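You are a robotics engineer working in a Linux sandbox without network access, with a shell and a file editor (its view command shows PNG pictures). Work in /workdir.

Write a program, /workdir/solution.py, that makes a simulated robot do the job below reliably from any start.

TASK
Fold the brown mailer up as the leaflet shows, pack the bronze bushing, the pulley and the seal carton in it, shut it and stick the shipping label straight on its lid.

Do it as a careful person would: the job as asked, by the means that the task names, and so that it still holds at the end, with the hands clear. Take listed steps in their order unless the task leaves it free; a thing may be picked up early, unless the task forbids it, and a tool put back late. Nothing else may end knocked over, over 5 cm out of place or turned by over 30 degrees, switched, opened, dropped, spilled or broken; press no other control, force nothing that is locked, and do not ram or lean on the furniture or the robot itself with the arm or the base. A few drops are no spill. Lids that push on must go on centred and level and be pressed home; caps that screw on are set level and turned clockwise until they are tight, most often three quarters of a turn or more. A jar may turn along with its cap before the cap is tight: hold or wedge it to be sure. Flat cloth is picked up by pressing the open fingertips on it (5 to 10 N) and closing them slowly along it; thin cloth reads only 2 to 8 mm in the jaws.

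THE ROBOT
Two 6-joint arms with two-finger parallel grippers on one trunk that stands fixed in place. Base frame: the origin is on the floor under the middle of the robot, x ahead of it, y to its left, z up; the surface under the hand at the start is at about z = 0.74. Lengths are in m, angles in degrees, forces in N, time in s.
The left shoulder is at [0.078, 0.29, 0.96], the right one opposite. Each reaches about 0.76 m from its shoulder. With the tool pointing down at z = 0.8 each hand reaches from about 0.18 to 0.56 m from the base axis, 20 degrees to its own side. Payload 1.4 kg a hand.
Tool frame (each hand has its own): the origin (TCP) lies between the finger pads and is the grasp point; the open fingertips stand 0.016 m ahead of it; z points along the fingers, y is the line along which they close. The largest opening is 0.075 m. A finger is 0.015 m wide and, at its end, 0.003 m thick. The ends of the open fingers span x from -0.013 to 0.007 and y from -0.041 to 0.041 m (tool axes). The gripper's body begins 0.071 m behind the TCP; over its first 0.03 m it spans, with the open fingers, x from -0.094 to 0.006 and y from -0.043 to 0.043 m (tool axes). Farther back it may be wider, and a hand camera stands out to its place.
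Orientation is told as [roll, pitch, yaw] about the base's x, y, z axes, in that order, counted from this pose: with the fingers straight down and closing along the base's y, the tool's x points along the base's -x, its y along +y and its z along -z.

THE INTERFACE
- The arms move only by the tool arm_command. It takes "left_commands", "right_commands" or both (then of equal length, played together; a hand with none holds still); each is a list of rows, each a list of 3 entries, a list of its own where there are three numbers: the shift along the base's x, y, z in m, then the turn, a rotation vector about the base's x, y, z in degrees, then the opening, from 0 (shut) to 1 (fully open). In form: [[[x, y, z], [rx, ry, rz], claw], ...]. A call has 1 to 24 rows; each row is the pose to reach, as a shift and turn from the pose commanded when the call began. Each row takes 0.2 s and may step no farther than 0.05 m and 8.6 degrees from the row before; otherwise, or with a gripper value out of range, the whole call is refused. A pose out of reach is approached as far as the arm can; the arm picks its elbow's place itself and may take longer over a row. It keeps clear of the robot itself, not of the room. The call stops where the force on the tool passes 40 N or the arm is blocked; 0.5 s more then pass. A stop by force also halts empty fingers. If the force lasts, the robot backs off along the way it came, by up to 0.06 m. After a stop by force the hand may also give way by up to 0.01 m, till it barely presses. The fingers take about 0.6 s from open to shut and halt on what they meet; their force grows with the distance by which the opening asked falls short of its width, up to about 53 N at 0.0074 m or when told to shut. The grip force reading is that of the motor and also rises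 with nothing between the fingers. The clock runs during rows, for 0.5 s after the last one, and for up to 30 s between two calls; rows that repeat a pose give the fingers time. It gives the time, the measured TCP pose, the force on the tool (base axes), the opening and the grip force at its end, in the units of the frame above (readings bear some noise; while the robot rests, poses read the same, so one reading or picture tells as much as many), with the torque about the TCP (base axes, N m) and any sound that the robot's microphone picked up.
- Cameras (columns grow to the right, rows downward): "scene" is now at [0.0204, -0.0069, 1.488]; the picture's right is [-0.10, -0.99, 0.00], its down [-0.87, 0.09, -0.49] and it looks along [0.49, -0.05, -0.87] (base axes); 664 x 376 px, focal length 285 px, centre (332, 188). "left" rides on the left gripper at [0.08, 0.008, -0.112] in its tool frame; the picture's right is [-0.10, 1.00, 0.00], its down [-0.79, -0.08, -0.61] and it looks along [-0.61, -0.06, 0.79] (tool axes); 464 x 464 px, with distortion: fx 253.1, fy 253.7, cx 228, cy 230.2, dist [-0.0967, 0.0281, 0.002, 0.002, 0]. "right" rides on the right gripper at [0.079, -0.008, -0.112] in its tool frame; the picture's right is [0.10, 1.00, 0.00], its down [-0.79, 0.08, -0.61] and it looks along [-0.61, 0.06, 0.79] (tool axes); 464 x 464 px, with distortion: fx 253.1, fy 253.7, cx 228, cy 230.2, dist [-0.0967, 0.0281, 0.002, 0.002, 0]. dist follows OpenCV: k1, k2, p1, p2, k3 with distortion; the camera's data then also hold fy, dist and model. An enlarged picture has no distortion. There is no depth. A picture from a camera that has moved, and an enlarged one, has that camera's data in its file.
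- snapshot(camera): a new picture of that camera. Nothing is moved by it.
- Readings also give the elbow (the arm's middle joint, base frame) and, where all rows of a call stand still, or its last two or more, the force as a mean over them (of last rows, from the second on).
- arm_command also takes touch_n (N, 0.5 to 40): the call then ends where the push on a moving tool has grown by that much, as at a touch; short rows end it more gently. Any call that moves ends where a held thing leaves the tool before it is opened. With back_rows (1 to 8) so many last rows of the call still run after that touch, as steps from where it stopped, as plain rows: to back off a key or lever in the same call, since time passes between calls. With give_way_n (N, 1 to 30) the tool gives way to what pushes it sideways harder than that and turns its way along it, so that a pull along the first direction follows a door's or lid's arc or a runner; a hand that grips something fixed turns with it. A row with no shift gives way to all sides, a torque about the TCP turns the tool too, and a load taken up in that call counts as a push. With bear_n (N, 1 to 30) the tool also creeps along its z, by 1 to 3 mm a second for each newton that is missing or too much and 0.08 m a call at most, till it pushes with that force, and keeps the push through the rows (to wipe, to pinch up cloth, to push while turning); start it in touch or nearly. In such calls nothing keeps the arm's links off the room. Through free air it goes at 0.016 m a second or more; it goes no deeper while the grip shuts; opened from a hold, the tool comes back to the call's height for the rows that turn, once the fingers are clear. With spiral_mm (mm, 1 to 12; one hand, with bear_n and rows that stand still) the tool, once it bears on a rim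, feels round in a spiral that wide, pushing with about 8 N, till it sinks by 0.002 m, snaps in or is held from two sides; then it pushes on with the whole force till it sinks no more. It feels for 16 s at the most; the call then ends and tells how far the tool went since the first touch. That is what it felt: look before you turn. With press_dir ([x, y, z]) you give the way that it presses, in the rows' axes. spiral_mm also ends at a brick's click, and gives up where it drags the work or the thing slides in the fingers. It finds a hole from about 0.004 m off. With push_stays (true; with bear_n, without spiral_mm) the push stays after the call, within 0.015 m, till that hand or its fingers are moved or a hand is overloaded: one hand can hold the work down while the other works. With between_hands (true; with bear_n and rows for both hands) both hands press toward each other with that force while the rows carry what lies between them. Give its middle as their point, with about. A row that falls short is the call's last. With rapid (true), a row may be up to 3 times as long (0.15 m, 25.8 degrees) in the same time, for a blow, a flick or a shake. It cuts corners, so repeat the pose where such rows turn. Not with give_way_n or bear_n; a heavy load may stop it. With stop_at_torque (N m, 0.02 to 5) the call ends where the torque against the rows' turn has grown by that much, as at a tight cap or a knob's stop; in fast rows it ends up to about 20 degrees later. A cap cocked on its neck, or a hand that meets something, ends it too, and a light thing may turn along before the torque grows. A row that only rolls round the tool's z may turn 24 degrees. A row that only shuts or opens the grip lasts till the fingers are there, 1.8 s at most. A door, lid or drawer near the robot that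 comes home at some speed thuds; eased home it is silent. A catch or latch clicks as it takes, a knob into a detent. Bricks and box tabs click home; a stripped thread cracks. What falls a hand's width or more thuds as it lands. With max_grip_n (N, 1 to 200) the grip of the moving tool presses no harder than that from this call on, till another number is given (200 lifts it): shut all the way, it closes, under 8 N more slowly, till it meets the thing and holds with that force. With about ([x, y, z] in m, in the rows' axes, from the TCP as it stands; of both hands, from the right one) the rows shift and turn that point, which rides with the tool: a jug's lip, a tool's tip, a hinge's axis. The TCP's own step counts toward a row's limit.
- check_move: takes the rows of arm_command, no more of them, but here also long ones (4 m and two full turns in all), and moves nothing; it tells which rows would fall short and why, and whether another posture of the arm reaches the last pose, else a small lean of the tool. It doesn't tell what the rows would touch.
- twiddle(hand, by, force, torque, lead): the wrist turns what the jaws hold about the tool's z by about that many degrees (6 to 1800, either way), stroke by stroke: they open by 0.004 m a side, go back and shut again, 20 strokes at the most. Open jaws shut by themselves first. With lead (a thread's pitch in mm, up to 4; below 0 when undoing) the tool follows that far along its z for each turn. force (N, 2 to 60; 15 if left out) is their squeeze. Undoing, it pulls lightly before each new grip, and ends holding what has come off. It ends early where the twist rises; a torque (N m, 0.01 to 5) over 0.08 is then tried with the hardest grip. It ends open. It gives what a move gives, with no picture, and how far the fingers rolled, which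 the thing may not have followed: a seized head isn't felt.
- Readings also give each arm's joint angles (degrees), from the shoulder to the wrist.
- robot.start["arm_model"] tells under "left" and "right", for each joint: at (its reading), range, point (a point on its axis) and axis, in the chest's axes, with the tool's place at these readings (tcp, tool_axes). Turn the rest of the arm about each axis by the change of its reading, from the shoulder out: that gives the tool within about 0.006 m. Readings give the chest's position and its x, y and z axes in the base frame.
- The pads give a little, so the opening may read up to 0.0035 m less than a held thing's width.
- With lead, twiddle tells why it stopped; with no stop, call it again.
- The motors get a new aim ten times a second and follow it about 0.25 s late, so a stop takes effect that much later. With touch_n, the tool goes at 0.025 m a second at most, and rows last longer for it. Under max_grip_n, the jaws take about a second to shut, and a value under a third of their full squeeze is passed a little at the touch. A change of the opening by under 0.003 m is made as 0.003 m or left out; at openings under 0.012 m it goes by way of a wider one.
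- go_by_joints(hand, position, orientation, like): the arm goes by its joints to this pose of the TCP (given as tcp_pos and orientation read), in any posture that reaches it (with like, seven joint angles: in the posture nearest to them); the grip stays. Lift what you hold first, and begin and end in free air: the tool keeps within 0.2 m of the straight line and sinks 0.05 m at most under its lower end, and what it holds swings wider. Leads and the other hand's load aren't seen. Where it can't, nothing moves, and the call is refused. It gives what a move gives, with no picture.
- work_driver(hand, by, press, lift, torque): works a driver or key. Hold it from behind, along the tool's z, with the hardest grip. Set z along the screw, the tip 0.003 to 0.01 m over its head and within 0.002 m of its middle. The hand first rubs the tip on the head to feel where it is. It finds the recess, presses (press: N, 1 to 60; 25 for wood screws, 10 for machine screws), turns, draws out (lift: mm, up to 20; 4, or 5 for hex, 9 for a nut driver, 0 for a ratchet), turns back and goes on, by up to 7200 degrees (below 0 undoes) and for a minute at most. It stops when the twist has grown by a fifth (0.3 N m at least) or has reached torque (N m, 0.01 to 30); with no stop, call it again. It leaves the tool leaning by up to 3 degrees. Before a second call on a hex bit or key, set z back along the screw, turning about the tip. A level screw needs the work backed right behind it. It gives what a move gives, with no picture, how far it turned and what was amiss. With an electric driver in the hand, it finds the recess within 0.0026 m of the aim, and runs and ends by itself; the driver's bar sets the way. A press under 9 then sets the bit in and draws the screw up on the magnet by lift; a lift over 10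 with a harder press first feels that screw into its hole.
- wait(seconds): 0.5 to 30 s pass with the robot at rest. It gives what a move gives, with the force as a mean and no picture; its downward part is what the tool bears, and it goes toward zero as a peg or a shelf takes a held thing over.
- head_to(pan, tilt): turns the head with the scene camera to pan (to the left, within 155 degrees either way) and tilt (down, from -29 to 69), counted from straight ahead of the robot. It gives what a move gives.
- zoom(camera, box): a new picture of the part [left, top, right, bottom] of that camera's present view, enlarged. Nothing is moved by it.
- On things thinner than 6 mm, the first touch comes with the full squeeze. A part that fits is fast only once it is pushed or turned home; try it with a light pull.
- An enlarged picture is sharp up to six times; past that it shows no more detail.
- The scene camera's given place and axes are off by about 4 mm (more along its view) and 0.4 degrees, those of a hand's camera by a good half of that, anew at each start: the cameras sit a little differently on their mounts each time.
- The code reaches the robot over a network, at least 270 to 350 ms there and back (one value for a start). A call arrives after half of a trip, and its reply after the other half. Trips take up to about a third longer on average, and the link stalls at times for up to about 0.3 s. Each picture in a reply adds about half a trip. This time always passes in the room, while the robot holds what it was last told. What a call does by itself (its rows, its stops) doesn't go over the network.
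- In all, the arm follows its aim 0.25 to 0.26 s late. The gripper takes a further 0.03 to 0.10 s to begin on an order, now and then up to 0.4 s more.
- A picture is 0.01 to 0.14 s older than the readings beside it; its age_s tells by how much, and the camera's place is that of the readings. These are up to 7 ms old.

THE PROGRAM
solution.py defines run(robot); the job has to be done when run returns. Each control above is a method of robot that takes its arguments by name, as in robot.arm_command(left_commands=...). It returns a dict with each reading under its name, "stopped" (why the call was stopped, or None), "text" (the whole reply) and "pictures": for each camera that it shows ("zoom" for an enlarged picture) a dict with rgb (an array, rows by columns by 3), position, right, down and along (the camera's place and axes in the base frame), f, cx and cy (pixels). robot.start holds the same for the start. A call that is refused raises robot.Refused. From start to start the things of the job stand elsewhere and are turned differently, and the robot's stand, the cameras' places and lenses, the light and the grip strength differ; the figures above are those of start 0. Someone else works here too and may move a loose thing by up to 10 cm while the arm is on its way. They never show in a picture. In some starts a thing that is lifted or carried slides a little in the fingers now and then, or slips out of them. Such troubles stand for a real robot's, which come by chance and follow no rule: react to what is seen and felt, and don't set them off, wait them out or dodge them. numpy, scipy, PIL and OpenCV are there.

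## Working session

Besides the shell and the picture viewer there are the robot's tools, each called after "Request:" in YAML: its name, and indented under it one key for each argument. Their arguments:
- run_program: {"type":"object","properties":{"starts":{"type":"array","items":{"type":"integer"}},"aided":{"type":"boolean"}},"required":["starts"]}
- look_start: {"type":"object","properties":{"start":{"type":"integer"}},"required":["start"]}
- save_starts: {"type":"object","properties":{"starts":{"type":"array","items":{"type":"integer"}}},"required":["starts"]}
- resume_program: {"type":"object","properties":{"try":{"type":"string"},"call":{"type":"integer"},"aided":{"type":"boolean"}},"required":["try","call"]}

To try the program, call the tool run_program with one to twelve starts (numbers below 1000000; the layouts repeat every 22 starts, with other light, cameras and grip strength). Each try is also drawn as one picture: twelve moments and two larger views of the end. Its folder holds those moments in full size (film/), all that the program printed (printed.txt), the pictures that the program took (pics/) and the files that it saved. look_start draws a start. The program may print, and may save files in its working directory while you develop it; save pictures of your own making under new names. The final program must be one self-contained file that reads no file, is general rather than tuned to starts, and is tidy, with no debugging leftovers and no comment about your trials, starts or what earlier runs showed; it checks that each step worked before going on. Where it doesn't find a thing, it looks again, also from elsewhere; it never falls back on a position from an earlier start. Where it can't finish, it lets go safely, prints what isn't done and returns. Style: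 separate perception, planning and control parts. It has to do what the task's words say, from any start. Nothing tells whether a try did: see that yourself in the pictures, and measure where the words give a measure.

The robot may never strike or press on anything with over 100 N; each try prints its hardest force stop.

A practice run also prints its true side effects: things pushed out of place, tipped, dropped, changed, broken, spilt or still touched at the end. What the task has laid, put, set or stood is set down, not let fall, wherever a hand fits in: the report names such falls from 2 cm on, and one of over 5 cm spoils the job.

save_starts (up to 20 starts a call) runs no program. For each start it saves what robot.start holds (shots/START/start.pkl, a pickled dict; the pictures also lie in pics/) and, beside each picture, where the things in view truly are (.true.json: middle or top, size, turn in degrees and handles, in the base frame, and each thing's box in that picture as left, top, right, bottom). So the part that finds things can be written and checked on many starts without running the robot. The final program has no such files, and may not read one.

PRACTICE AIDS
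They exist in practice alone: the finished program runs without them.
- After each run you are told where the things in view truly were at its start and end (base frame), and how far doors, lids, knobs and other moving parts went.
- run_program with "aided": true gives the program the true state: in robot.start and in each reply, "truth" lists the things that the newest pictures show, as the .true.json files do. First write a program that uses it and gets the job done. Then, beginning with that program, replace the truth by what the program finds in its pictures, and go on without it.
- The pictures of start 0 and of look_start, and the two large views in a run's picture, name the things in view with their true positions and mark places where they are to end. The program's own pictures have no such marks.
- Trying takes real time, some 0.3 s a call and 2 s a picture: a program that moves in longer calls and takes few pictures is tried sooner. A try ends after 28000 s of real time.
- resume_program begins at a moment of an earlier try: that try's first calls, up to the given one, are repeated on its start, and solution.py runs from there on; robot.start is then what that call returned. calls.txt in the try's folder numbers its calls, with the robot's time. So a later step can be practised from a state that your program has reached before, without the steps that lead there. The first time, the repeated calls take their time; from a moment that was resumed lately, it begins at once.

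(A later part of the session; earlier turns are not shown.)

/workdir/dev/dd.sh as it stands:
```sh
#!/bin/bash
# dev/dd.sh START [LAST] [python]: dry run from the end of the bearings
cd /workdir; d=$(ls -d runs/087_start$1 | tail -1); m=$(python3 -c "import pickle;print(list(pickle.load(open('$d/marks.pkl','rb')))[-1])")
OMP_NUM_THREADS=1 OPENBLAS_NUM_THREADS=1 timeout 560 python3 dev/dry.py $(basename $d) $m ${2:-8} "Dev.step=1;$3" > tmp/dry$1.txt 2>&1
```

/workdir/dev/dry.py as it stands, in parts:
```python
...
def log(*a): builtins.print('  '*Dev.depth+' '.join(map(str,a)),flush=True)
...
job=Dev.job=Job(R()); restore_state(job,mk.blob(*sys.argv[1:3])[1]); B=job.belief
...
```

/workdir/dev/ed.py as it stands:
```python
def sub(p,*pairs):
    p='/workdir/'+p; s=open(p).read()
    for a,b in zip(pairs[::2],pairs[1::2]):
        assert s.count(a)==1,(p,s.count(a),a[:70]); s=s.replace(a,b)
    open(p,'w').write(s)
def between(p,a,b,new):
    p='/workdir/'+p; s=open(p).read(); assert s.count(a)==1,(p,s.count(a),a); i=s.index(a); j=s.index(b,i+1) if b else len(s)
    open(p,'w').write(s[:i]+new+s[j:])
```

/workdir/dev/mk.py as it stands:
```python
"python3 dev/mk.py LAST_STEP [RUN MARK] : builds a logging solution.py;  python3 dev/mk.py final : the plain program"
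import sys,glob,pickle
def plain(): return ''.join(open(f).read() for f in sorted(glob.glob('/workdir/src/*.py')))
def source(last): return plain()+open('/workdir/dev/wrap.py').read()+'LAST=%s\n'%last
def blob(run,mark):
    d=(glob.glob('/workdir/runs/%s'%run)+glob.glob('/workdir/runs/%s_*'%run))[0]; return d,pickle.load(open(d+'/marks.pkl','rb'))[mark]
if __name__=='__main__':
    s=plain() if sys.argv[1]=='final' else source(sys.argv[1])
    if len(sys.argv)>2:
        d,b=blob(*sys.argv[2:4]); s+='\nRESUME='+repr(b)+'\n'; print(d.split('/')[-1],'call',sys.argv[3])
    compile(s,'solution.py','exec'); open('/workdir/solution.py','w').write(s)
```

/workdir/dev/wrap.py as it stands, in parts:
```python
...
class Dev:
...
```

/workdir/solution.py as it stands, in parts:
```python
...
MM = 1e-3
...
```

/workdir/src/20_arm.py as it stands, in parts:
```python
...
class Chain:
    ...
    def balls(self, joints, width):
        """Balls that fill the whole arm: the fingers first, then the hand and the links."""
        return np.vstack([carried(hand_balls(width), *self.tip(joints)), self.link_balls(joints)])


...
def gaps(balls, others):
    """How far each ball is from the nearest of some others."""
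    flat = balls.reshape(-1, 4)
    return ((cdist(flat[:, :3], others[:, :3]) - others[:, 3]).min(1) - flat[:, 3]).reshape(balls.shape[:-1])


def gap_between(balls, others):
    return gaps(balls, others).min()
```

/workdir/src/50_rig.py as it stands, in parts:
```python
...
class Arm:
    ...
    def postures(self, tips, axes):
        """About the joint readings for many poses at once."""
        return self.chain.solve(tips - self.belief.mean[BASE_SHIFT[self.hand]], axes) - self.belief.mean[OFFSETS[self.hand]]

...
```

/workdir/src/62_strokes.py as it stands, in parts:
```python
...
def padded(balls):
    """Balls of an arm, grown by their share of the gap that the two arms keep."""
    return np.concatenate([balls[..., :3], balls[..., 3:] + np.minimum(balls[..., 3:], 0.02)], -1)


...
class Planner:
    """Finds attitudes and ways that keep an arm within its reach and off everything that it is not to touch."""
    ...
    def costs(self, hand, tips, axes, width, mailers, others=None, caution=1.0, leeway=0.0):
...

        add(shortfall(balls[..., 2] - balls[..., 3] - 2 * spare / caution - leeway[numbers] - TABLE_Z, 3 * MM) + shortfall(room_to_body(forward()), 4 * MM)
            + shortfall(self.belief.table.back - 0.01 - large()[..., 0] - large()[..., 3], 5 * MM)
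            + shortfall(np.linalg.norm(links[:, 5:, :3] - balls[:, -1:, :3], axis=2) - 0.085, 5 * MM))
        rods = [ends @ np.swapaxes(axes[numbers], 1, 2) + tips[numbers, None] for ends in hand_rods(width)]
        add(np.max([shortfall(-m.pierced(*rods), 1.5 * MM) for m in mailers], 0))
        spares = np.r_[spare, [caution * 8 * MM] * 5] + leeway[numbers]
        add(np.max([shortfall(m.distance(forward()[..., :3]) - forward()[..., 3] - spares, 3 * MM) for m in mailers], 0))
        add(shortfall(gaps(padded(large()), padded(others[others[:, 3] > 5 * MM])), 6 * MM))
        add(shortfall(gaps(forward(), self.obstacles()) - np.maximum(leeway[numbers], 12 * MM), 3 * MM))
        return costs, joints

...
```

```bash
cd /workdir && cat src/20_arm.py | sed -n 95,171p; cat tmp/dbg.py | head -30
```

```text
        wrist = tips + axes @ WRIST_CENTRE - self.base
        heading = np.arctan2(wrist[..., 1], wrist[..., 0])
        rotation = axes @ DOWN
        c, s = np.cos(heading)[..., None], np.sin(heading)[..., None]
        ahead, left = c * rotation[..., 0, :] + s * rotation[..., 1, :], c * rotation[..., 1, :] - s * rotation[..., 0, :]
        pitch = np.arctan2(ahead[..., 2], rotation[..., 2, 2])
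        out = np.hypot(wrist[..., 0], wrist[..., 1]) - 0.02 + WRIST_LINK * np.sin(pitch)
        up = wrist[..., 2] + TABLE_Z - 0.96 + WRIST_LINK * np.cos(pitch)
        cosine = (out ** 2 + up ** 2 - UPPER_ARM ** 2 - FOREARM ** 2) / (2 * UPPER_ARM * FOREARM)
        bend = np.arccos(np.where(np.abs(cosine) < 1, cosine, np.nan))
        shoulder = np.arctan2(out, up) - np.arctan2(FOREARM * np.sin(bend), UPPER_ARM + FOREARM * np.cos(bend))
        elbow = bend + FOREARM_BEND
        return np.stack([
            -self.side * heading, shoulder, elbow, pitch - shoulder - elbow + np.pi,
            np.pi / 2 - self.side * np.arcsin(np.clip(left[..., 2], -1, 1)), self.side * np.arctan2(left[..., 0], left[..., 1]),
        ], -1)

    def margin(self, joints):
        """Degrees left to the nearest joint limit."""
        return np.nan_to_num(np.minimum(joints - self.limits[:, 0], self.limits[:, 1] - joints).min(-1) / DEG, nan=-90)

    def weight_torques(self, joints):
        tcp, rotation, points, axes = self.forward(joints)
        centres = [points[1:3].mean(0), points[2:4].mean(0), points[4], points[5], tcp - rotation @ [0.04, 0, 0.09]]
        masses = np.array([1.3, 1.0, 0.45, 0.35, 0.7])
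        torques = np.zeros(6)
        for j in range(1, 6):
            lever = masses[j - 1:] @ (np.array(centres[j - 1:]) - points[j])
            torques[j] = 9.81 * (axes[j][1] * lever[0] - axes[j][0] * lever[1])
        return torques

    def tip_slopes(self, joints):
        """The fingertips' shift for each joint's turn, one row a joint."""
        tcp, rotation, points, axes = self.forward(joints)
        return np.cross(axes, tcp + rotation @ FINGERTIP - points)

    def push_torques(self, joints, force):
        return self.tip_slopes(joints) @ force

    def friction(self, joints):
        return JOINT_FRICTION + LOAD_FRICTION * np.abs(self.weight_torques(joints))

    def link_balls(self, joints):
        """Balls (x, y, z, radius) that fill the links, for one posture or for many."""
        heading = -self.side * joints[..., :1]

        def along(angle):
            return np.concatenate([np.sin(angle) * np.cos(heading), np.sin(angle) * np.sin(heading), np.cos(angle)], -1)

        pitch = joints[..., 1:4].sum(-1, keepdims=True) - np.pi
        shoulder = self.base + 0.22 * UP + 0.02 * along(0 * pitch + np.pi / 2)
        elbow = shoulder + UPPER_ARM * along(joints[..., 1:2])
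        wrist = elbow + FOREARM * along(joints[..., 1:2] + joints[..., 2:3] - FOREARM_BEND)
        centre = wrist - WRIST_LINK * along(pitch)
        motor = centre + 0.04 * along(pitch + np.pi / 2)
        links = ((motor, centre, 0.04, 2), (wrist, motor, 0.042, 3), (elbow, wrist, 0.045, 7), (shoulder, elbow, 0.045, 5))
        return np.concatenate([
            np.concatenate([np.linspace(a, b, count, axis=-2), np.full(a.shape[:-1] + (count, 1), radius)], -1)
            for a, b, radius, count in links
        ], -2)

    def balls(self, joints, width):
        """Balls that fill the whole arm: the fingers first, then the hand and the links."""
        return np.vstack([carried(hand_balls(width), *self.tip(joints)), self.link_balls(joints)])


CHAINS = {hand: Chain(hand) for hand in HANDS}


def gaps(balls, others):
    """How far each ball is from the nearest of some others."""
    flat = balls.reshape(-1, 4)
    return ((cdist(flat[:, :3], others[:, :3]) - others[:, 3]).min(1) - flat[:, 3]).reshape(balls.shape[:-1])


def gap_between(balls, others):
    return gaps(balls, others).min()
m=job.mailer; P=job.planner; print({SHORT(k):round(v) for k,v in m.angles.items() if abs(v)>3}, m.origin, m.yaw)
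hand,aims=plan_shift(P,m,stand_for_sides(job.belief)); aim=drawn_back(aims[0],.05); arm=job.rig.arms[hand]
r=P.route(hand,aim); print([np.round(a.tip*1e3) for a in r])
c=[arm.postures(p.tip,p.axes) for p in [arm.aim()]+r]
for a,b in zip(c,c[1:]):
    for q in np.linspace(a,b,9):
        t,R=arm.pose_at(q); B=arm.balls(q,.04); d=m.distance(B[:,:3])-B[:,3]; print(np.round(q/DEG),np.round(t*1e3),'%.0f'%(d.min()*1e3),d.argmin(),'%.1f'%P.costs(hand,t[None],R[None],.04,[m])[0][0])
sys.exit()
```

```bash
cd /workdir && cat > tmp/dbg.py <<'E'
_hold=Planner.hold
def hold(s,hand,places,force,mailers,others):
    a=_hold(s,hand,places,force,mailers,others); M=job.mailer
    if Dev.step==4:
        b=s.arms[hand].balls(s.arms[hand].postures(a.tip,a.axes),0); 
        log('HOLD',hand,np.round((a.tip-M.origin)@M.axes*1e3),'z',np.round(a.axes[:,2]@M.axes,2).tolist(),'x',np.round(a.axes[:,0]@M.axes,1).tolist(),'gap',round(gap_between(b,others)*1e3),'ball',gaps(b,others).argmin(),b[gaps(b,others).argmin(),3]*1e3,'other r',others[gaps(others,b).argmin(),3]*1e3)
    return a
Planner.hold=hold
_rj=roll_jaws
def roll_jaws(m,side,last):
    log('JAWS z',np.round(last.axes[:,2]@m.axes,2).tolist(),'x',np.round(last.axes[:,0]@m.axes,1).tolist()); return _rj(m,side,last)
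E
TELL=2 dev/dd.sh 5 4 "exec(open('/workdir/tmp/dbg.py').read())"; sed -n '/rolling/,$p' tmp/dry5.txt | cut -c1-170
```

```text
#205 == rolling the side walls (30 s)
#205 > the right side wall
  #205 > righting the back wall
    cost right 3 stroke<held_stroke
    HOLD left [-36. -14.   3.] z [0.14, 0.04, -0.99] x [-0.9, -0.3, -0.1] gap 73 ball 32 12.5 other r 5.3
    cost right 3 stroke<held_stroke
  #217 > righting the front wall
    cost left 8 hold<hold
    HOLD left [-15. -14.   7.] z [0.65, 0.09, -0.76] x [-0.7, -0.4, -0.6] gap 18 ball 70 14.0 other r 14.0
  #229 > the right inner wall
    cost right 6 best_option<best_option
    pinch right [163. -28.] z [0.0, 0.34, -0.94] tilt 36 cost 6.2
  JAWS z [0.0, 0.24, -0.97] x [0.0, -1.0, -0.2]
  cost left 3 hold<hold
  HOLD left [-35.  17.   6.] z [0.46, 0.24, -0.85] x [-0.8, -0.2, -0.5] gap 21 ball 65 12.5 other r 14.0
  JAWS z [0.0, 0.24, -0.97] x [0.0, -1.0, -0.2]
  ! ['roll', 'follow', 'move', 'move_together'] ['right'] gap 20 margin 31 low 153 body 66
  ! ['roll', 'follow', 'move', 'move_together'] ['right'] gap 20 margin 38 low 123 body 60
  ! ['roll', 'follow', 'move', 'move_together'] ['right'] gap 14 margin 40 low 97 body 59
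  ! ['roll', 'follow', 'move', 'move_together'] ['right'] gap 15 margin 44 low 87 body 58
#260 > the left side wall
  #260 > the left inner wall
    cost left 6 best_option<best_option
    pinch left [-163.  -28.] z [0.0, 0.34, -0.94] tilt 36 cost 5.9
  JAWS z [0.0, 0.24, -0.97] x [0.0, -1.0, -0.2]
  cost right 4 hold<hold
  HOLD right [ 34. -16.   6.] z [-0.49, -0.09, -0.87] x [0.9, -0.0, -0.5] gap 23 ball 65 12.5 other r 14.0
  JAWS z [0.0, 0.24, -0.97] x [0.0, -1.0, -0.2]
  ! ['roll', 'follow', 'move', 'move_together'] ['left'] gap 22 margin 54 low 123 body 59
  ! ['roll', 'follow', 'move', 'move_together'] ['left'] gap 16 margin 53 low 97 body 60
  ! ['roll', 'follow', 'move', 'move_together'] ['left'] gap 17 margin 52 low 87 body 59
ok 291 39 s
```

```bash
cd /workdir && python3 - <<'E'
import sys; sys.path.insert(0,'dev')
from ed import *
sub('src/62_strokes.py',"np.minimum(balls[..., 3:], 0.02)","np.minimum(1.4 * balls[..., 3:], 0.02)")
sub('src/62_strokes.py',"padded(others[others[:, 3] > 5 * MM])), 6 * MM))","padded(others[others[:, 3] > 5 * MM])), 5 * MM))")
E
(TELL=4 dev/dd.sh 5 5 "exec(open('/workdir/tmp/dbg.py').read())" & TELL=4 dev/dd.sh 2 8; wait) ; cat tmp/dry5.txt | cut -c1-170; grep -v '> ' tmp/dry2.txt | cut -c1-150
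```

```text
#48 == laying out the blank (0 s)
#48 > setting the seal carton aside
  cost left 6 best_option<best_option
  carry lean 20 cost 6.3
#62 > dragging the blank
#70 == folding the front and back walls (1 s)
#70 > the tuck flap
  pinch left [-30. 214.] z [0.34, -0.0, -0.94] tilt 52 cost 3.0
#78 > the front wall
  pinch left [-40. -52.] z [0.17, -0.0, -0.98] tilt 52 cost 2.6
#86 > the back wall
  cost left 8 stroke<held_stroke
  cost left 8 stroke<held_stroke
#107 > the front wall
  cost left 23 hold<hold
  ! ['held_stroke', 'hold_down', 'move', 'move_together'] ['left'] gap 419 margin 21 low 10 body -7
  ! ['raise_wall', 'enter', 'travel', 'swing'] ['right'] gap 115 margin 13 low 113 body -7
  ! ['let_go', 'withdraw', 'move', 'move_together'] ['left'] gap 112 margin 10 low 10 body -7
#128 == folding the ears (9 s)
#128 > the left back ear
  #128 > shifting the mailer
    plan left z [0.0, 0.0, -1.0] x [-1.0, -0.0, 0.0] cost 0.0
  #137 > easing the back wall
  cost left 6 stroke<held_stroke
  cost left 6 stroke<held_stroke
#163 > the left front ear
#177 > the right back ear
#191 > the right front ear
#205 == rolling the side walls (31 s)
#205 > the right side wall
  #205 > righting the back wall
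    HOLD left [-36. -14.   3.] z [0.14, 0.04, -0.99] x [-0.9, -0.3, -0.1] gap 73 ball 32 12.5 other r 5.3
  #217 > righting the front wall
    cost left 22 hold<hold
    HOLD left [-15. -13.   7.] z [0.66, 0.1, -0.74] x [-0.6, -0.5, -0.6] gap 25 ball 70 14.0 other r 14.0
  #229 > the right inner wall
    cost right 6 best_option<best_option
    pinch right [163. -28.] z [0.0, 0.34, -0.94] tilt 36 cost 6.2
  JAWS z [0.0, 0.24, -0.97] x [0.0, -1.0, -0.2]
  cost left 10 hold<hold
  HOLD left [-35.  16.   7.] z [0.56, 0.18, -0.81] x [-0.8, 0.0, -0.6] gap 31 ball 65 12.5 other r 14.0
  JAWS z [0.0, 0.24, -0.97] x [0.0, -1.0, -0.2]
#260 > the left side wall
  #260 > the left inner wall
    cost left 6 best_option<best_option
    pinch left [-163.  -28.] z [0.0, 0.34, -0.94] tilt 36 cost 5.9
  JAWS z [0.0, 0.24, -0.97] x [0.0, -1.0, -0.2]
  cost right 15 hold<hold
  HOLD right [ 34. -15.   6.] z [-0.52, -0.04, -0.85] x [0.9, -0.0, -0.5] gap 27 ball 32 12.5 other r 14.0
  JAWS z [0.0, 0.24, -0.97] x [0.0, -1.0, -0.2]
  ! ['roll', 'follow', 'move', 'move_together'] ['left'] gap 21 margin 53 low 97 body 60
  ! ['roll', 'follow', 'move', 'move_together'] ['left'] gap 22 margin 52 low 87 body 59
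#291 == folding the tuck flap and the wings (42 s)
#291 > the tuck flap
  #291 > shifting the mailer
    plan left z [0.0, 0.0, -1.0] x [-1.0, 0.0, 0.0] cost 0.0
  cost right 8 plan_wall_hold<hold_front_wall
#319 > the left lid wing
#341 > the right lid wing
  cost left 13 plan_wall_hold<hold_front_wall
ok 363 47 s
#50 == laying out the blank (0 s)
  cost left 12 best_option<best_option
  carry lean 28 cost 12.4
  carry lean 0 cost 0.0
#86 == folding the front and back walls (1 s)
  cost left 6 best_option<best_option
  pinch left [ -0. 214.] z [0.64, -0.0, -0.77] tilt 52 cost 6.1
  pinch left [ 40. -52.] z [0.34, -0.0, -0.94] tilt 52 cost 2.6
  cost left 9 stroke<held_stroke
  cost left 9 stroke<held_stroke
  cost left 15 hold<held_stroke
#144 == folding the ears (8 s)
    plan left z [0.0, 0.0, -1.0] x [-1.0, -0.0, 0.0] cost 0.0
  cost left 6 stroke<held_stroke
  cost left 6 stroke<held_stroke
#221 == rolling the side walls (31 s)
    cost left 6 hold<held_stroke
    ! ['nudge', 'enter', 'travel', 'swing'] ['right'] gap 75 margin 20 low 127 body -8
    ! ['retrace', 'withdraw', 'move', 'move_together'] ['right'] gap 72 margin 25 low 99 body -11
    cost right 6 best_option<best_option
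    pinch right [163. -28.] z [0.0, 0.34, -0.94] tilt 36 cost 5.9
  cost left 12 hold<held_stroke
    cost left 6 best_option<best_option
    pinch left [-163.  -28.] z [0.0, 0.34, -0.94] tilt 36 cost 5.9
  cost right 16 hold<held_stroke
  ! ['roll', 'follow', 'move', 'move_together'] ['left'] gap 22 margin 55 low 123 body 70
  ! ['roll', 'follow', 'move', 'move_together'] ['left'] gap 19 margin 53 low 97 body 71
#307 == folding the tuck flap and the wings (42 s)
    plan left z [0.0, 0.0, -1.0] x [-1.0, 0.0, 0.0] cost 0.0
  cost right 8 plan_wall_hold<hold_front_wall
  cost left 9 plan_wall_hold<hold_front_wall
#379 == packing the parts (47 s)
  carry lean 12 cost 2.7
  cost left 14 best_option<best_option
  carry lean 12 cost 14.4
  carry lean 0 cost 0.3
#424 == shutting the lid (50 s)
  cost left 8 best_option<best_option
  plan left z [0.5, 0.15, -0.85] x [-0.9, 0.1, -0.5] cost 7.6
#450 == sticking the label on (51 s)
  label (0, np.int64(52), 1) take lean 45 cost 0.3
ok 491 52 s
```

```bash
cd /workdir && python3 dev/mk.py 8 && cat dev/lg.sh dev/tr.sh
```

```text
#!/bin/bash
# dev/lg.sh RUN START [FROM] [TO]: condensed log
cd /workdir; grep -v "stops so far': [^,]*}$\|stops so far': '[^']*'}$" runs/$1_start$2/log.txt | awk -v a=${3:-0} -v b=${4:-9999} '{ if (match($0,/#[0-9]+/)) n=substr($0,RSTART+1,RLENGTH-1)+0; if (n>=a && n<=b) print }' | grep -v "glance p[0-9]* [0-9]*s ([-0-9,]*) d([-0-9]*,[-0-9]*,-*[01]) *$\|spot .* q0\.[789]\|hand .* q0\.[789]\|carry lean\|plan left z .-*0.0, -*0.0" | cut -c1-${W:-200}
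#!/bin/bash
# dev/tr.sh RUN START FROM TO: trace
cd /workdir; awk -F'#' -v a=$3 -v b=$4 '$2+0>=a && $2+0<=b' runs/$1_start$2/trace.txt | cut -c1-${W:-170}
```

Request:
run_program:
  starts: [5,8,10,6]
  aided: true

```text
start 5: the program ran to its end; ended at 1297 s after 503 calls; force stops 0; side effects: none; picture: runs/090_start5/film.png
truly, at the start (base frame, m): brown mailer middle [0.353, 0.16, 0.741], turned -91.0 degrees; bronze bushing middle [0.293, 0.471, 0.749], turned 61.0 degrees; brown mailer inside top [0.357, 0.16, 0.743], turned -91.0 degrees; pulley middle [0.457, 0.446, 0.748], turned 45.0 degrees; seal carton middle [0.604, 0.357, 0.748], turned 109.0 degrees; shipping label middle [0.375, -0.267, 0.815], turned -94.0 degrees; label feeder middle [0.423, -0.27, 0.777], turned -94.0 degrees; brown mailer left front ear middle [0.274, 0.275, 0.741], turned to -0.0 degrees (shut 90.0, open 0.0); brown mailer left outer wall middle [0.356, 0.285, 0.741], turned to -0.0 degrees (shut 90.0, open 0.0); brown mailer left wall top middle [0.357, 0.32, 0.741], turned to -0.0 degrees (shut 90.0, open 0.0); brown mailer left inner wall middle [0.358, 0.354, 0.741], turned to -0.0 degrees (shut 90.0, open 0.0); brown mailer front wall middle [0.27, 0.162, 0.741], turned to 0.0 degrees (shut 90.0, open 0.0); brown mailer left back ear middle [0.437, 0.271, 0.741], turned to 0.0 degrees (shut 90.0, open 0.0); brown mailer back wall middle [0.436, 0.158, 0.741], turned to -0.0 degrees (shut 90.0, open 0.0); brown mailer right front ear middle [0.269, 0.05, 0.741], turned to -0.0 degrees (shut 90.0, open 0.0); brown mailer left lid wing middle [0.52, 0.261, 0.741], turned to 0.0 degrees (shut 90.0, open 0.0)
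truly, at the end (base frame, m): brown mailer middle [0.389, 0.124, 0.741], turned -90.0 degrees; bronze bushing middle [0.293, 0.471, 0.749], turned 61.0 degrees; brown mailer inside top [0.393, 0.124, 0.743], turned -90.0 degrees; pulley middle [0.457, 0.446, 0.748], turned 45.0 degrees; seal carton middle [0.267, 0.555, 0.748], turned 150.0 degrees; shipping label middle [0.375, -0.267, 0.815], turned -94.0 degrees; brown mailer left inner wall middle [0.389, 0.317, 0.742], turned to -0.1 degrees (shut 90.0, open 0.0); brown mailer left front ear middle [0.33, 0.236, 0.771], turned to 1.7 degrees (shut 90.0, open 0.0); brown mailer left wall top middle [0.389, 0.284, 0.742], turned to 0.3 degrees (shut 90.0, open 0.0); label feeder middle [0.423, -0.27, 0.777], turned -94.0 degrees; brown mailer left lid wing middle [0.463, 0.229, 0.85], turned to 1.1 degrees (shut 90.0, open 0.0); brown mailer left outer wall middle [0.389, 0.249, 0.742], turned to 0.2 degrees (shut 90.0, open 0.0); brown mailer left back ear middle [0.42, 0.211, 0.773], turned to 96.7 degrees (shut 90.0, open 0.0); brown mailer front wall middle [0.329, 0.124, 0.772], turned to 74.8 degrees (shut 90.0, open 0.0); brown mailer tuck flap middle [0.482, 0.124, 0.924], turned to 25.1 degrees (shut 90.0, open 0.0); brown mailer lid middle [0.464, 0.124, 0.85], turned to -19.6 degrees (shut 90.0, open 0.0)
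truly, parts that move: brown mailer left front ear turns from 90 (shut) to 0 (open) degrees: -0 at the start, -60.3 to 15.1 on the way, 1.7 at the end; brown mailer left outer wall turns from 90 (shut) to 0 (open) degrees: -0 at the start, -1.8 to 0.3 on the way, 0.2 at the end; brown mailer left wall top turns from 90 (shut) to 0 (open) degrees: -0 at the start, -0 to 1.4 on the way, 0.3 at the end; brown mailer left inner wall turns from 90 (shut) to 0 (open) degrees: -0 at the start, -0.1 to 0.1 on the way, -0.1 at the end; brown mailer front wall turns from 90 (shut) to 0 (open) degrees: 0 at the start, 0 to 155.5 on the way, 74.8 at the end; brown mailer left back ear turns from 90 (shut) to 0 (open) degrees: 0 at the start, -61.9 to 172 on the way, 96.7 at the end; brown mailer back wall turns from 90 (shut) to 0 (open) degrees: -0 at the start, -0 to 157.9 on the way, 86.5 at the end; brown mailer right front ear turns from 90 (shut) to 0 (open) degrees: -0 at the start, -60.3 to 17.7 on the way, -3.8 at the end

start 8: the program ran to its end; ended at 1514 s after 641 calls; force stops 1, the hardest at 61 N; side effects: none; picture: runs/090_start8/film.png
truly, at the start (base frame, m): brown mailer middle [0.4, 0.042, 0.741], turned -87.0 degrees; bronze bushing middle [0.482, 0.263, 0.749], turned 91.0 degrees; brown mailer inside top [0.404, 0.042, 0.743], turned -87.0 degrees; pulley middle [0.33, 0.369, 0.748], turned -67.0 degrees; seal carton middle [0.436, 0.342, 0.748], turned 1.0 degrees; shipping label middle [0.414, -0.281, 0.815], turned -88.0 degrees; brown mailer left inner wall middle [0.388, 0.235, 0.741], turned to -0.0 degrees (shut 90.0, open 0.0); brown mailer left wall top middle [0.39, 0.201, 0.741], turned to -0.0 degrees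 (shut 90.0, open 0.0); brown mailer left front ear middle [0.312, 0.149, 0.741], turned to -0.0 degrees (shut 90.0, open 0.0); brown mailer left outer wall middle [0.392, 0.166, 0.741], turned to -0.0 degrees (shut 90.0, open 0.0); brown mailer right front ear middle [0.325, -0.076, 0.741], turned to -0.0 degrees (shut 90.0, open 0.0); brown mailer front wall middle [0.317, 0.037, 0.741], turned to 0.0 degrees (shut 90.0, open 0.0); brown mailer right outer wall middle [0.407, -0.083, 0.741], turned to -0.0 degrees (shut 90.0, open 0.0); brown mailer left back ear middle [0.475, 0.159, 0.741], turned to 0.0 degrees (shut 90.0, open 0.0); brown mailer right wall top middle [0.409, -0.118, 0.741], turned to -0.0 degrees (shut 90.0, open 0.0); brown mailer right inner wall middle [0.411, -0.152, 0.741], turned to -0.0 degrees (shut 90.0, open 0.0)
truly, at the end (base frame, m): brown mailer middle [0.38, 0.03, 0.741], turned -93.0 degrees; bronze bushing middle [0.401, 0.595, 0.749], turned 127.0 degrees; brown mailer inside top [0.384, 0.03, 0.743], turned -93.0 degrees; pulley middle [0.269, 0.577, 0.748], turned -36.0 degrees; seal carton middle [0.343, 0.534, 0.748], turned -71.0 degrees; shipping label middle [0.414, -0.281, 0.815], turned -88.0 degrees; label feeder middle [0.461, -0.28, 0.777], turned -88.0 degrees; brown mailer left wall top middle [0.384, 0.12, 0.805], turned to 81.8 degrees (shut 90.0, open 0.0); brown mailer left lid wing middle [0.413, 0.111, 0.855], turned to 88.7 degrees (shut 90.0, open 0.0); brown mailer left outer wall middle [0.384, 0.124, 0.773], turned to 89.6 degrees (shut 90.0, open 0.0)
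truly, parts that move: brown mailer left inner wall turns from 90 (shut) to 0 (open) degrees: -0 at the start, -0.3 to 111.2 on the way, 97.5 at the end; brown mailer left wall top turns from 90 (shut) to 0 (open) degrees: -0 at the start, -3.5 to 98.2 on the way, 81.8 at the end; brown mailer left front ear turns from 90 (shut) to 0 (open) degrees: -0 at the start, -78.9 to 172 on the way, 89.5 at the end; brown mailer left outer wall turns from 90 (shut) to 0 (open) degrees: -0 at the start, -0.8 to 90.6 on the way, 89.6 at the end; brown mailer right front ear turns from 90 (shut) to 0 (open) degrees: -0 at the start, -78.9 to 172 on the way, 89.5 at the end; brown mailer front wall turns from 90 (shut) to 0 (open) degrees: 0 at the start, 0 to 161.6 on the way, 90.4 at the end; brown mailer right outer wall turns from 90 (shut) to 0 (open) degrees: -0 at the start, -1 to 90.8 on the way, 89.6 at the end; brown mailer left back ear turns from 90 (shut) to 0 (open) degrees: 0 at the start, -60.9 to 172 on the way, 89.5 at the end

start 10: the program ran to its end; ended at 1700 s after 707 calls; force stops 0; side effects: none; picture: runs/090_start10/film.png
truly, at the start (base frame, m): brown mailer middle [0.492, 0.094, 0.741], turned -76.0 degrees; bronze bushing middle [0.465, 0.484, 0.749], turned 74.0 degrees; brown mailer inside top [0.496, 0.095, 0.743], turned -76.0 degrees; pulley middle [0.456, 0.389, 0.748], turned -90.0 degrees; seal carton middle [0.572, 0.316, 0.748], turned 110.0 degrees; brown mailer right front ear middle [0.441, -0.036, 0.741], turned to -0.0 degrees (shut 90.0, open 0.0); brown mailer front wall middle [0.412, 0.073, 0.741], turned to 0.0 degrees (shut 90.0, open 0.0); brown mailer left front ear middle [0.385, 0.182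, 0.741], turned to -0.0 degrees (shut 90.0, open 0.0); brown mailer right outer wall middle [0.523, -0.028, 0.741], turned to -0.0 degrees (shut 90.0, open 0.0); brown mailer right wall top middle [0.532, -0.061, 0.741], turned to -0.0 degrees (shut 90.0, open 0.0); brown mailer right inner wall middle [0.54, -0.094, 0.741], turned to -0.0 degrees (shut 90.0, open 0.0); brown mailer left outer wall middle [0.461, 0.215, 0.741], turned to -0.0 degrees (shut 90.0, open 0.0); brown mailer right back ear middle [0.599, 0.005, 0.741], turned to 0.0 degrees (shut 90.0, open 0.0); brown mailer left wall top middle [0.453, 0.248, 0.741], turned to -0.0 degrees (shut 90.0, open 0.0); brown mailer back wall middle [0.573, 0.114, 0.741], turned to -0.0 degrees (shut 90.0, open 0.0); brown mailer left inner wall middle [0.444, 0.281, 0.741], turned to -0.0 degrees (shut 90.0, open 0.0)
truly, at the end (base frame, m): brown mailer middle [0.407, 0.031, 0.741], turned -92.0 degrees; bronze bushing middle [0.465, 0.484, 0.749], turned 74.0 degrees; brown mailer inside top [0.411, 0.031, 0.743], turned -92.0 degrees; pulley middle [0.427, 0.59, 0.748], turned -60.0 degrees; seal carton middle [0.372, 0.531, 0.748], turned -70.0 degrees; shipping label middle [0.572, -0.244, 0.815], turned -80.0 degrees; brown mailer left wall top middle [0.409, 0.121, 0.805], turned to 82.8 degrees (shut 90.0, open 0.0); brown mailer left lid wing middle [0.439, 0.112, 0.855], turned to 90.7 degrees (shut 90.0, open 0.0); brown mailer left front ear middle [0.38, 0.122, 0.771], turned to 89.5 degrees (shut 90.0, open 0.0); brown mailer left outer wall middle [0.409, 0.125, 0.773], turned to 89.6 degrees (shut 90.0, open 0.0)
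truly, parts that move: brown mailer right front ear turns from 90 (shut) to 0 (open) degrees: -0 at the start, -78.9 to 172 on the way, 89.5 at the end; brown mailer front wall turns from 90 (shut) to 0 (open) degrees: 0 at the start, 0 to 161.7 on the way, 90.3 at the end; brown mailer left front ear turns from 90 (shut) to 0 (open) degrees: -0 at the start, -78.9 to 172 on the way, 89.5 at the end; brown mailer right outer wall turns from 90 (shut) to 0 (open) degrees: -0 at the start, -0.1 to 90.9 on the way, 89.7 at the end; brown mailer right wall top turns from 90 (shut) to 0 (open) degrees: -0 at the start, -0.7 to 88.3 on the way, 79.5 at the end; brown mailer right inner wall turns from 90 (shut) to 0 (open) degrees: -0 at the start, -0 to 108.1 on the way, 99.7 at the end; brown mailer left outer wall turns from 90 (shut) to 0 (open) degrees: -0 at the start, -1.9 to 90.6 on the way, 89.6 at the end; brown mailer right back ear turns from 90 (shut) to 0 (open) degrees: 0 at the start, -72.2 to 172 on the way, 89.5 at the end

start 6: the program ran to its end; ended at 1290 s after 547 calls; force stops 3, the hardest at 43 N; side effects: none; picture: runs/090_start6/film.png
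truly, at the start (base frame, m): brown mailer middle [0.545, 0.021, 0.741], turned 80.0 degrees; bronze bushing middle [0.336, 0.26, 0.749], turned -6.0 degrees; brown mailer inside top [0.541, 0.022, 0.743], turned 80.0 degrees; pulley middle [0.624, 0.361, 0.748], turned 3.0 degrees; seal carton middle [0.437, 0.252, 0.748], turned 59.0 degrees; shipping label middle [0.448, -0.389, 0.815], turned -59.0 degrees; brown mailer right lid wing middle [0.401, 0.153, 0.741], turned to 0.0 degrees (shut 90.0, open 0.0); brown mailer left lid wing middle [0.365, -0.054, 0.741], turned to 0.0 degrees (shut 90.0, open 0.0); brown mailer tuck flap middle [0.307, 0.063, 0.741], turned to -0.0 degrees (shut 90.0, open 0.0); brown mailer left back ear middle [0.446, -0.076, 0.741], turned to 0.0 degrees (shut 90.0, open 0.0); brown mailer lid middle [0.383, 0.049, 0.741], turned to -0.0 degrees (shut 90.0, open 0.0); brown mailer right back ear middle [0.484, 0.146, 0.741], turned to 0.0 degrees (shut 90.0, open 0.0); brown mailer back wall middle [0.463, 0.036, 0.741], turned to -0.0 degrees (shut 90.0, open 0.0); brown mailer left wall top middle [0.518, -0.136, 0.741], turned to -0.0 degrees (shut 90.0, open 0.0); brown mailer left inner wall middle [0.512, -0.17, 0.741], turned to -0.0 degrees (shut 90.0, open 0.0); brown mailer left outer wall middle [0.524, -0.102, 0.741], turned to -0.0 degrees (shut 90.0, open 0.0)
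truly, at the end (base frame, m): brown mailer middle [0.399, 0.133, 0.741], turned -91.0 degrees; bronze bushing middle [0.4, 0.529, 0.749], turned 36.0 degrees; brown mailer inside top [0.403, 0.133, 0.743], turned -91.0 degrees; pulley middle [0.314, 0.526, 0.748], turned -17.0 degrees; seal carton middle [0.492, 0.496, 0.748], turned -80.0 degrees; shipping label middle [0.448, -0.389, 0.815], turned -59.0 degrees; brown mailer left inner wall middle [0.402, 0.327, 0.742], turned to 0.3 degrees (shut 90.0, open 0.0); label feeder middle [0.489, -0.365, 0.777], turned -59.0 degrees; brown mailer left wall top middle [0.402, 0.293, 0.742], turned to 0.2 degrees (shut 90.0, open 0.0); brown mailer left lid wing middle [0.463, 0.238, 0.852], turned to 1.2 degrees (shut 90.0, open 0.0); brown mailer left front ear middle [0.372, 0.224, 0.771], turned to 88.9 degrees (shut 90.0, open 0.0); brown mailer left outer wall middle [0.401, 0.258, 0.742], turned to 0.3 degrees (shut 90.0, open 0.0); brown mailer left back ear middle [0.428, 0.22, 0.771], turned to 96.3 degrees (shut 90.0, open 0.0); brown mailer front wall middle [0.348, 0.134, 0.773], turned to 91.1 degrees (shut 90.0, open 0.0); brown mailer tuck flap middle [0.472, 0.132, 0.928], turned to 24.1 degrees (shut 90.0, open 0.0); brown mailer lid middle [0.462, 0.133, 0.852], turned to -18.3 degrees (shut 90.0, open 0.0)
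truly, parts that move: brown mailer right lid wing turns from 90 (shut) to 0 (open) degrees: 0 at the start, 0 to 1.2 on the way, 0.4 at the end; brown mailer left lid wing turns from 90 (shut) to 0 (open) degrees: 0 at the start, 0 to 4 on the way, 1.2 at the end; brown mailer tuck flap turns from 90 (shut) to 0 (open) degrees: -0 at the start, -0 to 53.5 on the way, 24.1 at the end; brown mailer left back ear turns from 90 (shut) to 0 (open) degrees: 0 at the start, -62 to 172 on the way, 96.3 at the end; brown mailer lid turns from 90 (shut) to 0 (open) degrees: -0 at the start, -37.3 to 12.6 on the way, -18.3 at the end; brown mailer right back ear turns from 90 (shut) to 0 (open) degrees: 0 at the start, -36.7 to 172 on the way, 96.1 at the end; brown mailer back wall turns from 90 (shut) to 0 (open) degrees: -0 at the start, -0 to 157.2 on the way, 92.2 at the end; brown mailer left wall top turns from 90 (shut) to 0 (open) degrees: -0 at the start, -0 to 0.3 on the way, 0.2 at the end
```

```bash
cd /workdir && for s in 5 8; do echo "=== $s"; dev/lg.sh 090 $s 60 | cut -c1-190; done
```

```text
=== 5
#72 look p26 1s (353,160,-91) d(9,2,-1)  
#72 > dragging the blank
#87 look p31 1s (379,51,-61) d(9,1,-0)  
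#87 == folding the front and back walls (124 s)
#87 > the tuck flap
  pinch left [-30. 214.] z [0.34, -0.0, -0.94] tilt 52 cost 3.1
#99 look p33 1s (384,53,-61) d(9,2,0) tf=24 
#99 > the front wall
  pinch left [ 40. -52.] z [0.34, 0.0, -0.94] tilt 52 cost 2.7
#112 look p35 1s (390,55,-60) d(9,1,-0) fw=24 
#112 > the back wall
#141 look p38 3s (391,55,-60) d(9,2,-0) bw=93 lbe=-34 l=-17 rbe=-38 tf=32 ERR tf-10
#141 > the front wall
  cost left 21 hold<held_stroke
#174 look p42 7s (361,86,-61) d(9,1,0) bw=86 fw=92 lfe=-33 rfe=-33 tf=26 
#174 == folding the ears (349 s)
#174 > the left back ear
  #174 > shifting the mailer
  #189 look p44 3s (390,135,-90) d(9,1,0) fw=90 
#209 look p47 4s (390,135,-90) d(9,2,0) bw=80 lbe=97 
#209 > the left front ear
#231 look p50 3s (400,136,-95) d(9,2,-0) fw=93 lfe=2 ERR lfe+95
#231 > the right back ear
  #231 > shifting the mailer
  #244 look p52 3s (392,136,-90) d(9,2,0) fw=90 ERR lfe+96
#263 look p55 3s (392,136,-90) d(9,2,0) bw=70 rbe=96 ERR lfe+95
#263 > the right front ear
#283 look p58 4s (411,149,-76) d(9,2,-0) fw=93 rfe=4 ERR lfe+94 rfe+94
#283 == rolling the side walls (632 s)
#283 > the right side wall
  #283 > shifting the mailer
  #295 look p60 3s (391,137,-89) d(9,2,-0) bw=73 fw=89 ERR lfe+91 rfe+94
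  #295 > righting the back wall
  #312 look p63 3s (391,137,-89) d(9,1,-0) bw=87 ERR lfe+91 rfe+90
  #312 > the right inner wall
    pinch right [163. -28.] z [0.0, 0.34, -0.94] tilt 36 cost 6.3
  #326 look p66 9s (423,140,-98) d(9,1,-0) bw=84 fw=75 l=-20 rfe=0 ERR lfe+90 rfe+82
  #326 > the right inner wall
    pinch right [163.  28.] z [-0.0, 0.64, -0.77] tilt 36 cost 9.8
  #336 look p68 3s (423,136,-98) d(9,2,-0) rI=14 ERR lfe+93 rfe+82
#371 look p71 5s (423,136,-98) d(9,2,-0) rI=18 rT=6 ERR lfe+93 rfe+83 rI-76 rT+65
#371 > the right side wall
  #371 > shifting the mailer
  #384 look p73 4s (391,138,-90) d(9,2,-0) fw=90 ERR lfe+93 rfe+84 rI-75 rT+64
  #384 > the right inner wall
    pinch left [163. -28.] z [0.0, 0.17, -0.98] tilt 36 cost 14.3
  #397 look p75 4s (387,132,-92) d(9,1,-0) fw=87 rI=37 rT=9 ERR lfe+94 rfe+83 rI-59 rT+57
  #397 > the right inner wall
    cost left 16 best_option<best_option
    pinch left [163. -28.] z [0.0, 0.17, -0.98] tilt 36 cost 16.2
  !! Trouble with the right inner wall: the finger missed the flap's edge
  #416 look p77 5s (385,118,-91) d(9,1,-0)  ERR lfe+95 rfe+86 rI-58 rT+55
  #416 > the right inner wall
    pinch right [163. -28.] z [-0.0, 0.34, -0.94] tilt 36 cost 13.9
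  !! Trouble with the right inner wall: the finger missed the flap's edge
  #433 look p79 5s (382,108,-90) d(9,2,-0) rT=5 ERR lfe+97 rfe+86 rI-57 rT+55
!! Trouble with the right side wall: the right inner wall did not come right
#440 look p80 5s (382,108,-90) d(9,2,-0)  ERR lfe+97 rfe+87 rI-58 rT+55
#440 > the right side wall
  #440 > shifting the mailer
  #453 look p82 4s (389,134,-90) d(9,1,-0)  ERR lfe+98 rfe+90 rI-58 rT+55
  #453 > the right inner wall
    pinch right [163. -28.] z [-0.0, 0.34, -0.94] tilt 36 cost 11.0
  #465 look p84 6s (388,124,-90) d(9,1,0) fw=75 rfe=-4 rI=43 ERR lfe+99 rfe+97 rI-29 rT+30
#503 look p87 5s (389,124,-90) d(9,1,-0) bw=86 rT=8 ERR lfe+100 rfe+90 rI-67 rT+64
FAILED the right side wall did not come right
calls 503 real 1152 s
=== 8
#71 look p26 1s (400,42,-87) d(1,-2,0)  
#71 > setting the seal carton aside
#90 look p30 1s (400,42,-87) d(1,-2,0)  
#90 > setting the bronze bushing aside
  #94 hand bronze bushing p32 (486,264,-34) q0.68 true (482,263,749,91) tilt 0
#114 look p34 1s (400,42,-87) d(1,-2,0)  
#114 > dragging the blank
#127 look p38 1s (391,50,-62) d(1,-2,-0)  
#127 == folding the front and back walls (179 s)
#127 > the tuck flap
  pinch left [  0. 214.] z [0.5, -0.0, -0.87] tilt 52 cost 4.3
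#138 look p40 1s (384,54,-63) d(1,-2,-0) tf=24 
#138 > the front wall
  pinch left [ 40. -52.] z [0.34, 0.0, -0.94] tilt 52 cost 2.7
#151 look p42 1s (391,53,-62) d(2,-1,-0) fw=24 
#151 > the back wall
#183 look p45 3s (392,54,-62) d(1,-3,-0) bw=93 lbe=-34 l=-16 rbe=-37 
#183 > the front wall
  cost left 21 hold<held_stroke
#216 look p48 3s (394,54,-61) d(2,-2,-0) fw=88 lfe=-45 rfe=-45 
#216 == folding the ears (406 s)
#216 > the left back ear
  #216 > shifting the mailer
  #231 look p50 4s (396,136,-90) d(2,-1,0) fw=90 
  #231 > easing the back wall
  #248 look p53 3s (396,137,-90) d(2,-2,0) bw=80 
#270 look p56 3s (396,137,-90) d(2,-2,0) lbe=97 
#270 > the left front ear
  #270 > easing the front wall
  #286 look p59 3s (396,137,-90) d(2,-2,0) fw=81 l=-18 
#304 look p62 3s (396,137,-89) d(2,-2,-1) lfe=96 
#304 > the right back ear
#324 look p65 3s (396,137,-89) d(2,-2,-1) bw=70 rbe=97 
#324 > the right front ear
#346 look p68 3s (396,137,-89) d(2,-2,-1) fw=78 rfe=96 
#346 == rolling the side walls (737 s)
#346 > the right side wall
  #346 > righting the back wall
  #364 look p71 3s (396,137,-89) d(2,-2,-1) bw=84 
  #364 > righting the front wall
  #382 look p74 3s (396,137,-89) d(2,-2,-1) fw=93 
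  #382 > the right inner wall
    pinch right [163. -28.] z [0.0, 0.34, -0.94] tilt 36 cost 5.4
  #394 look p76 4s (398,137,-90) d(2,-1,-0) rI=11 
  #418 EXTRA {'heard': 'click'}
  #419 EXTRA {'stopped': 'stopped in row 3 (right hand): the force on the tool passed its limit at 61 N (the readings are from after the stop); the commanded pose is now the measured one'}
!! Trouble with the right side wall: stopped in row 3 (right hand): the force on the tool passed its limit at 61 N (the readings are from after the stop); the commanded pose is now the measu
#429 look p79 3s (397,138,-90) d(2,-1,-0) bw=89 rbe=90 rfe=90 rI=98 rO=90 rT=82 ERR rI-6 rT+7
#429 > the left side wall
  #429 > the left inner wall
    pinch left [-163.  -28.] z [-0.0, 0.34, -0.94] tilt 36 cost 6.4
    #439 EXTRA {'stopped': 'stopped in row 2 (left hand): the held thing left the tool; the commanded pose is now the measured one'}
  !! Trouble with the left inner wall: stopped in row 2 (left hand): the held thing left the tool; the commanded pose is now the measured one
  #448 look p81 3s (397,138,-89) d(2,-2,-1) lI=11 ERR rI-6 rT+7
  #468 EXTRA {'stopped': 'stopped in row 4 (left hand): the held thing left the tool; the commanded pose is now the measured one'}
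  #473 EXTRA {'heard': 'click'}
#479 look p84 3s (397,127,-86) d(2,-2,0) lbe=90 lfe=90 lI=98 lO=90 lT=82 ERR lI-7 lT+7 rI-6 rT+7
#479 == folding the tuck flap and the wings (1052 s)
#479 > the tuck flap
  #479 > shifting the mailer
  #490 look p86 2s (395,33,-90) d(3,-3,0) fw=90 ERR lI-7 lT+7 rI-6 rT+7
  cost right 369 plan_wall_hold<hold_front_wall
  #500 glance p88 1s (393,32,-90 tilt 1) d(3,-2,0)  
#519 look p89 2s (393,32,-90) d(3,-2,-0) l=-29 tf=73 ERR lI-7 lT+7 rI-6 rT+7
#519 > the left lid wing
#552 look p92 2s (386,31,-91) d(4,-2,0) lW=93 l=-36 ERR lI-7 lT+7 rI-6 rT+7
#552 > the right lid wing
  cost left 15 plan_wall_hold<hold_front_wall
#583 look p95 3s (382,29,-92) d(4,-2,0) l=-5 rW=25 ERR lI-6 lT+7 rI-6 rT+7
#583 > the right lid wing
#612 look p98 2s (381,30,-92) d(4,-2,-0) lW=90 ERR lI-6 lT+7 rI-7 rT+7
#612 > the right lid wing
#641 look p101 2s (380,30,-93) d(3,-2,-0)  ERR lI-6 lT+7 rI-7 rT+7
FAILED the right lid wing did not come right
calls 641 real 1559 s
```

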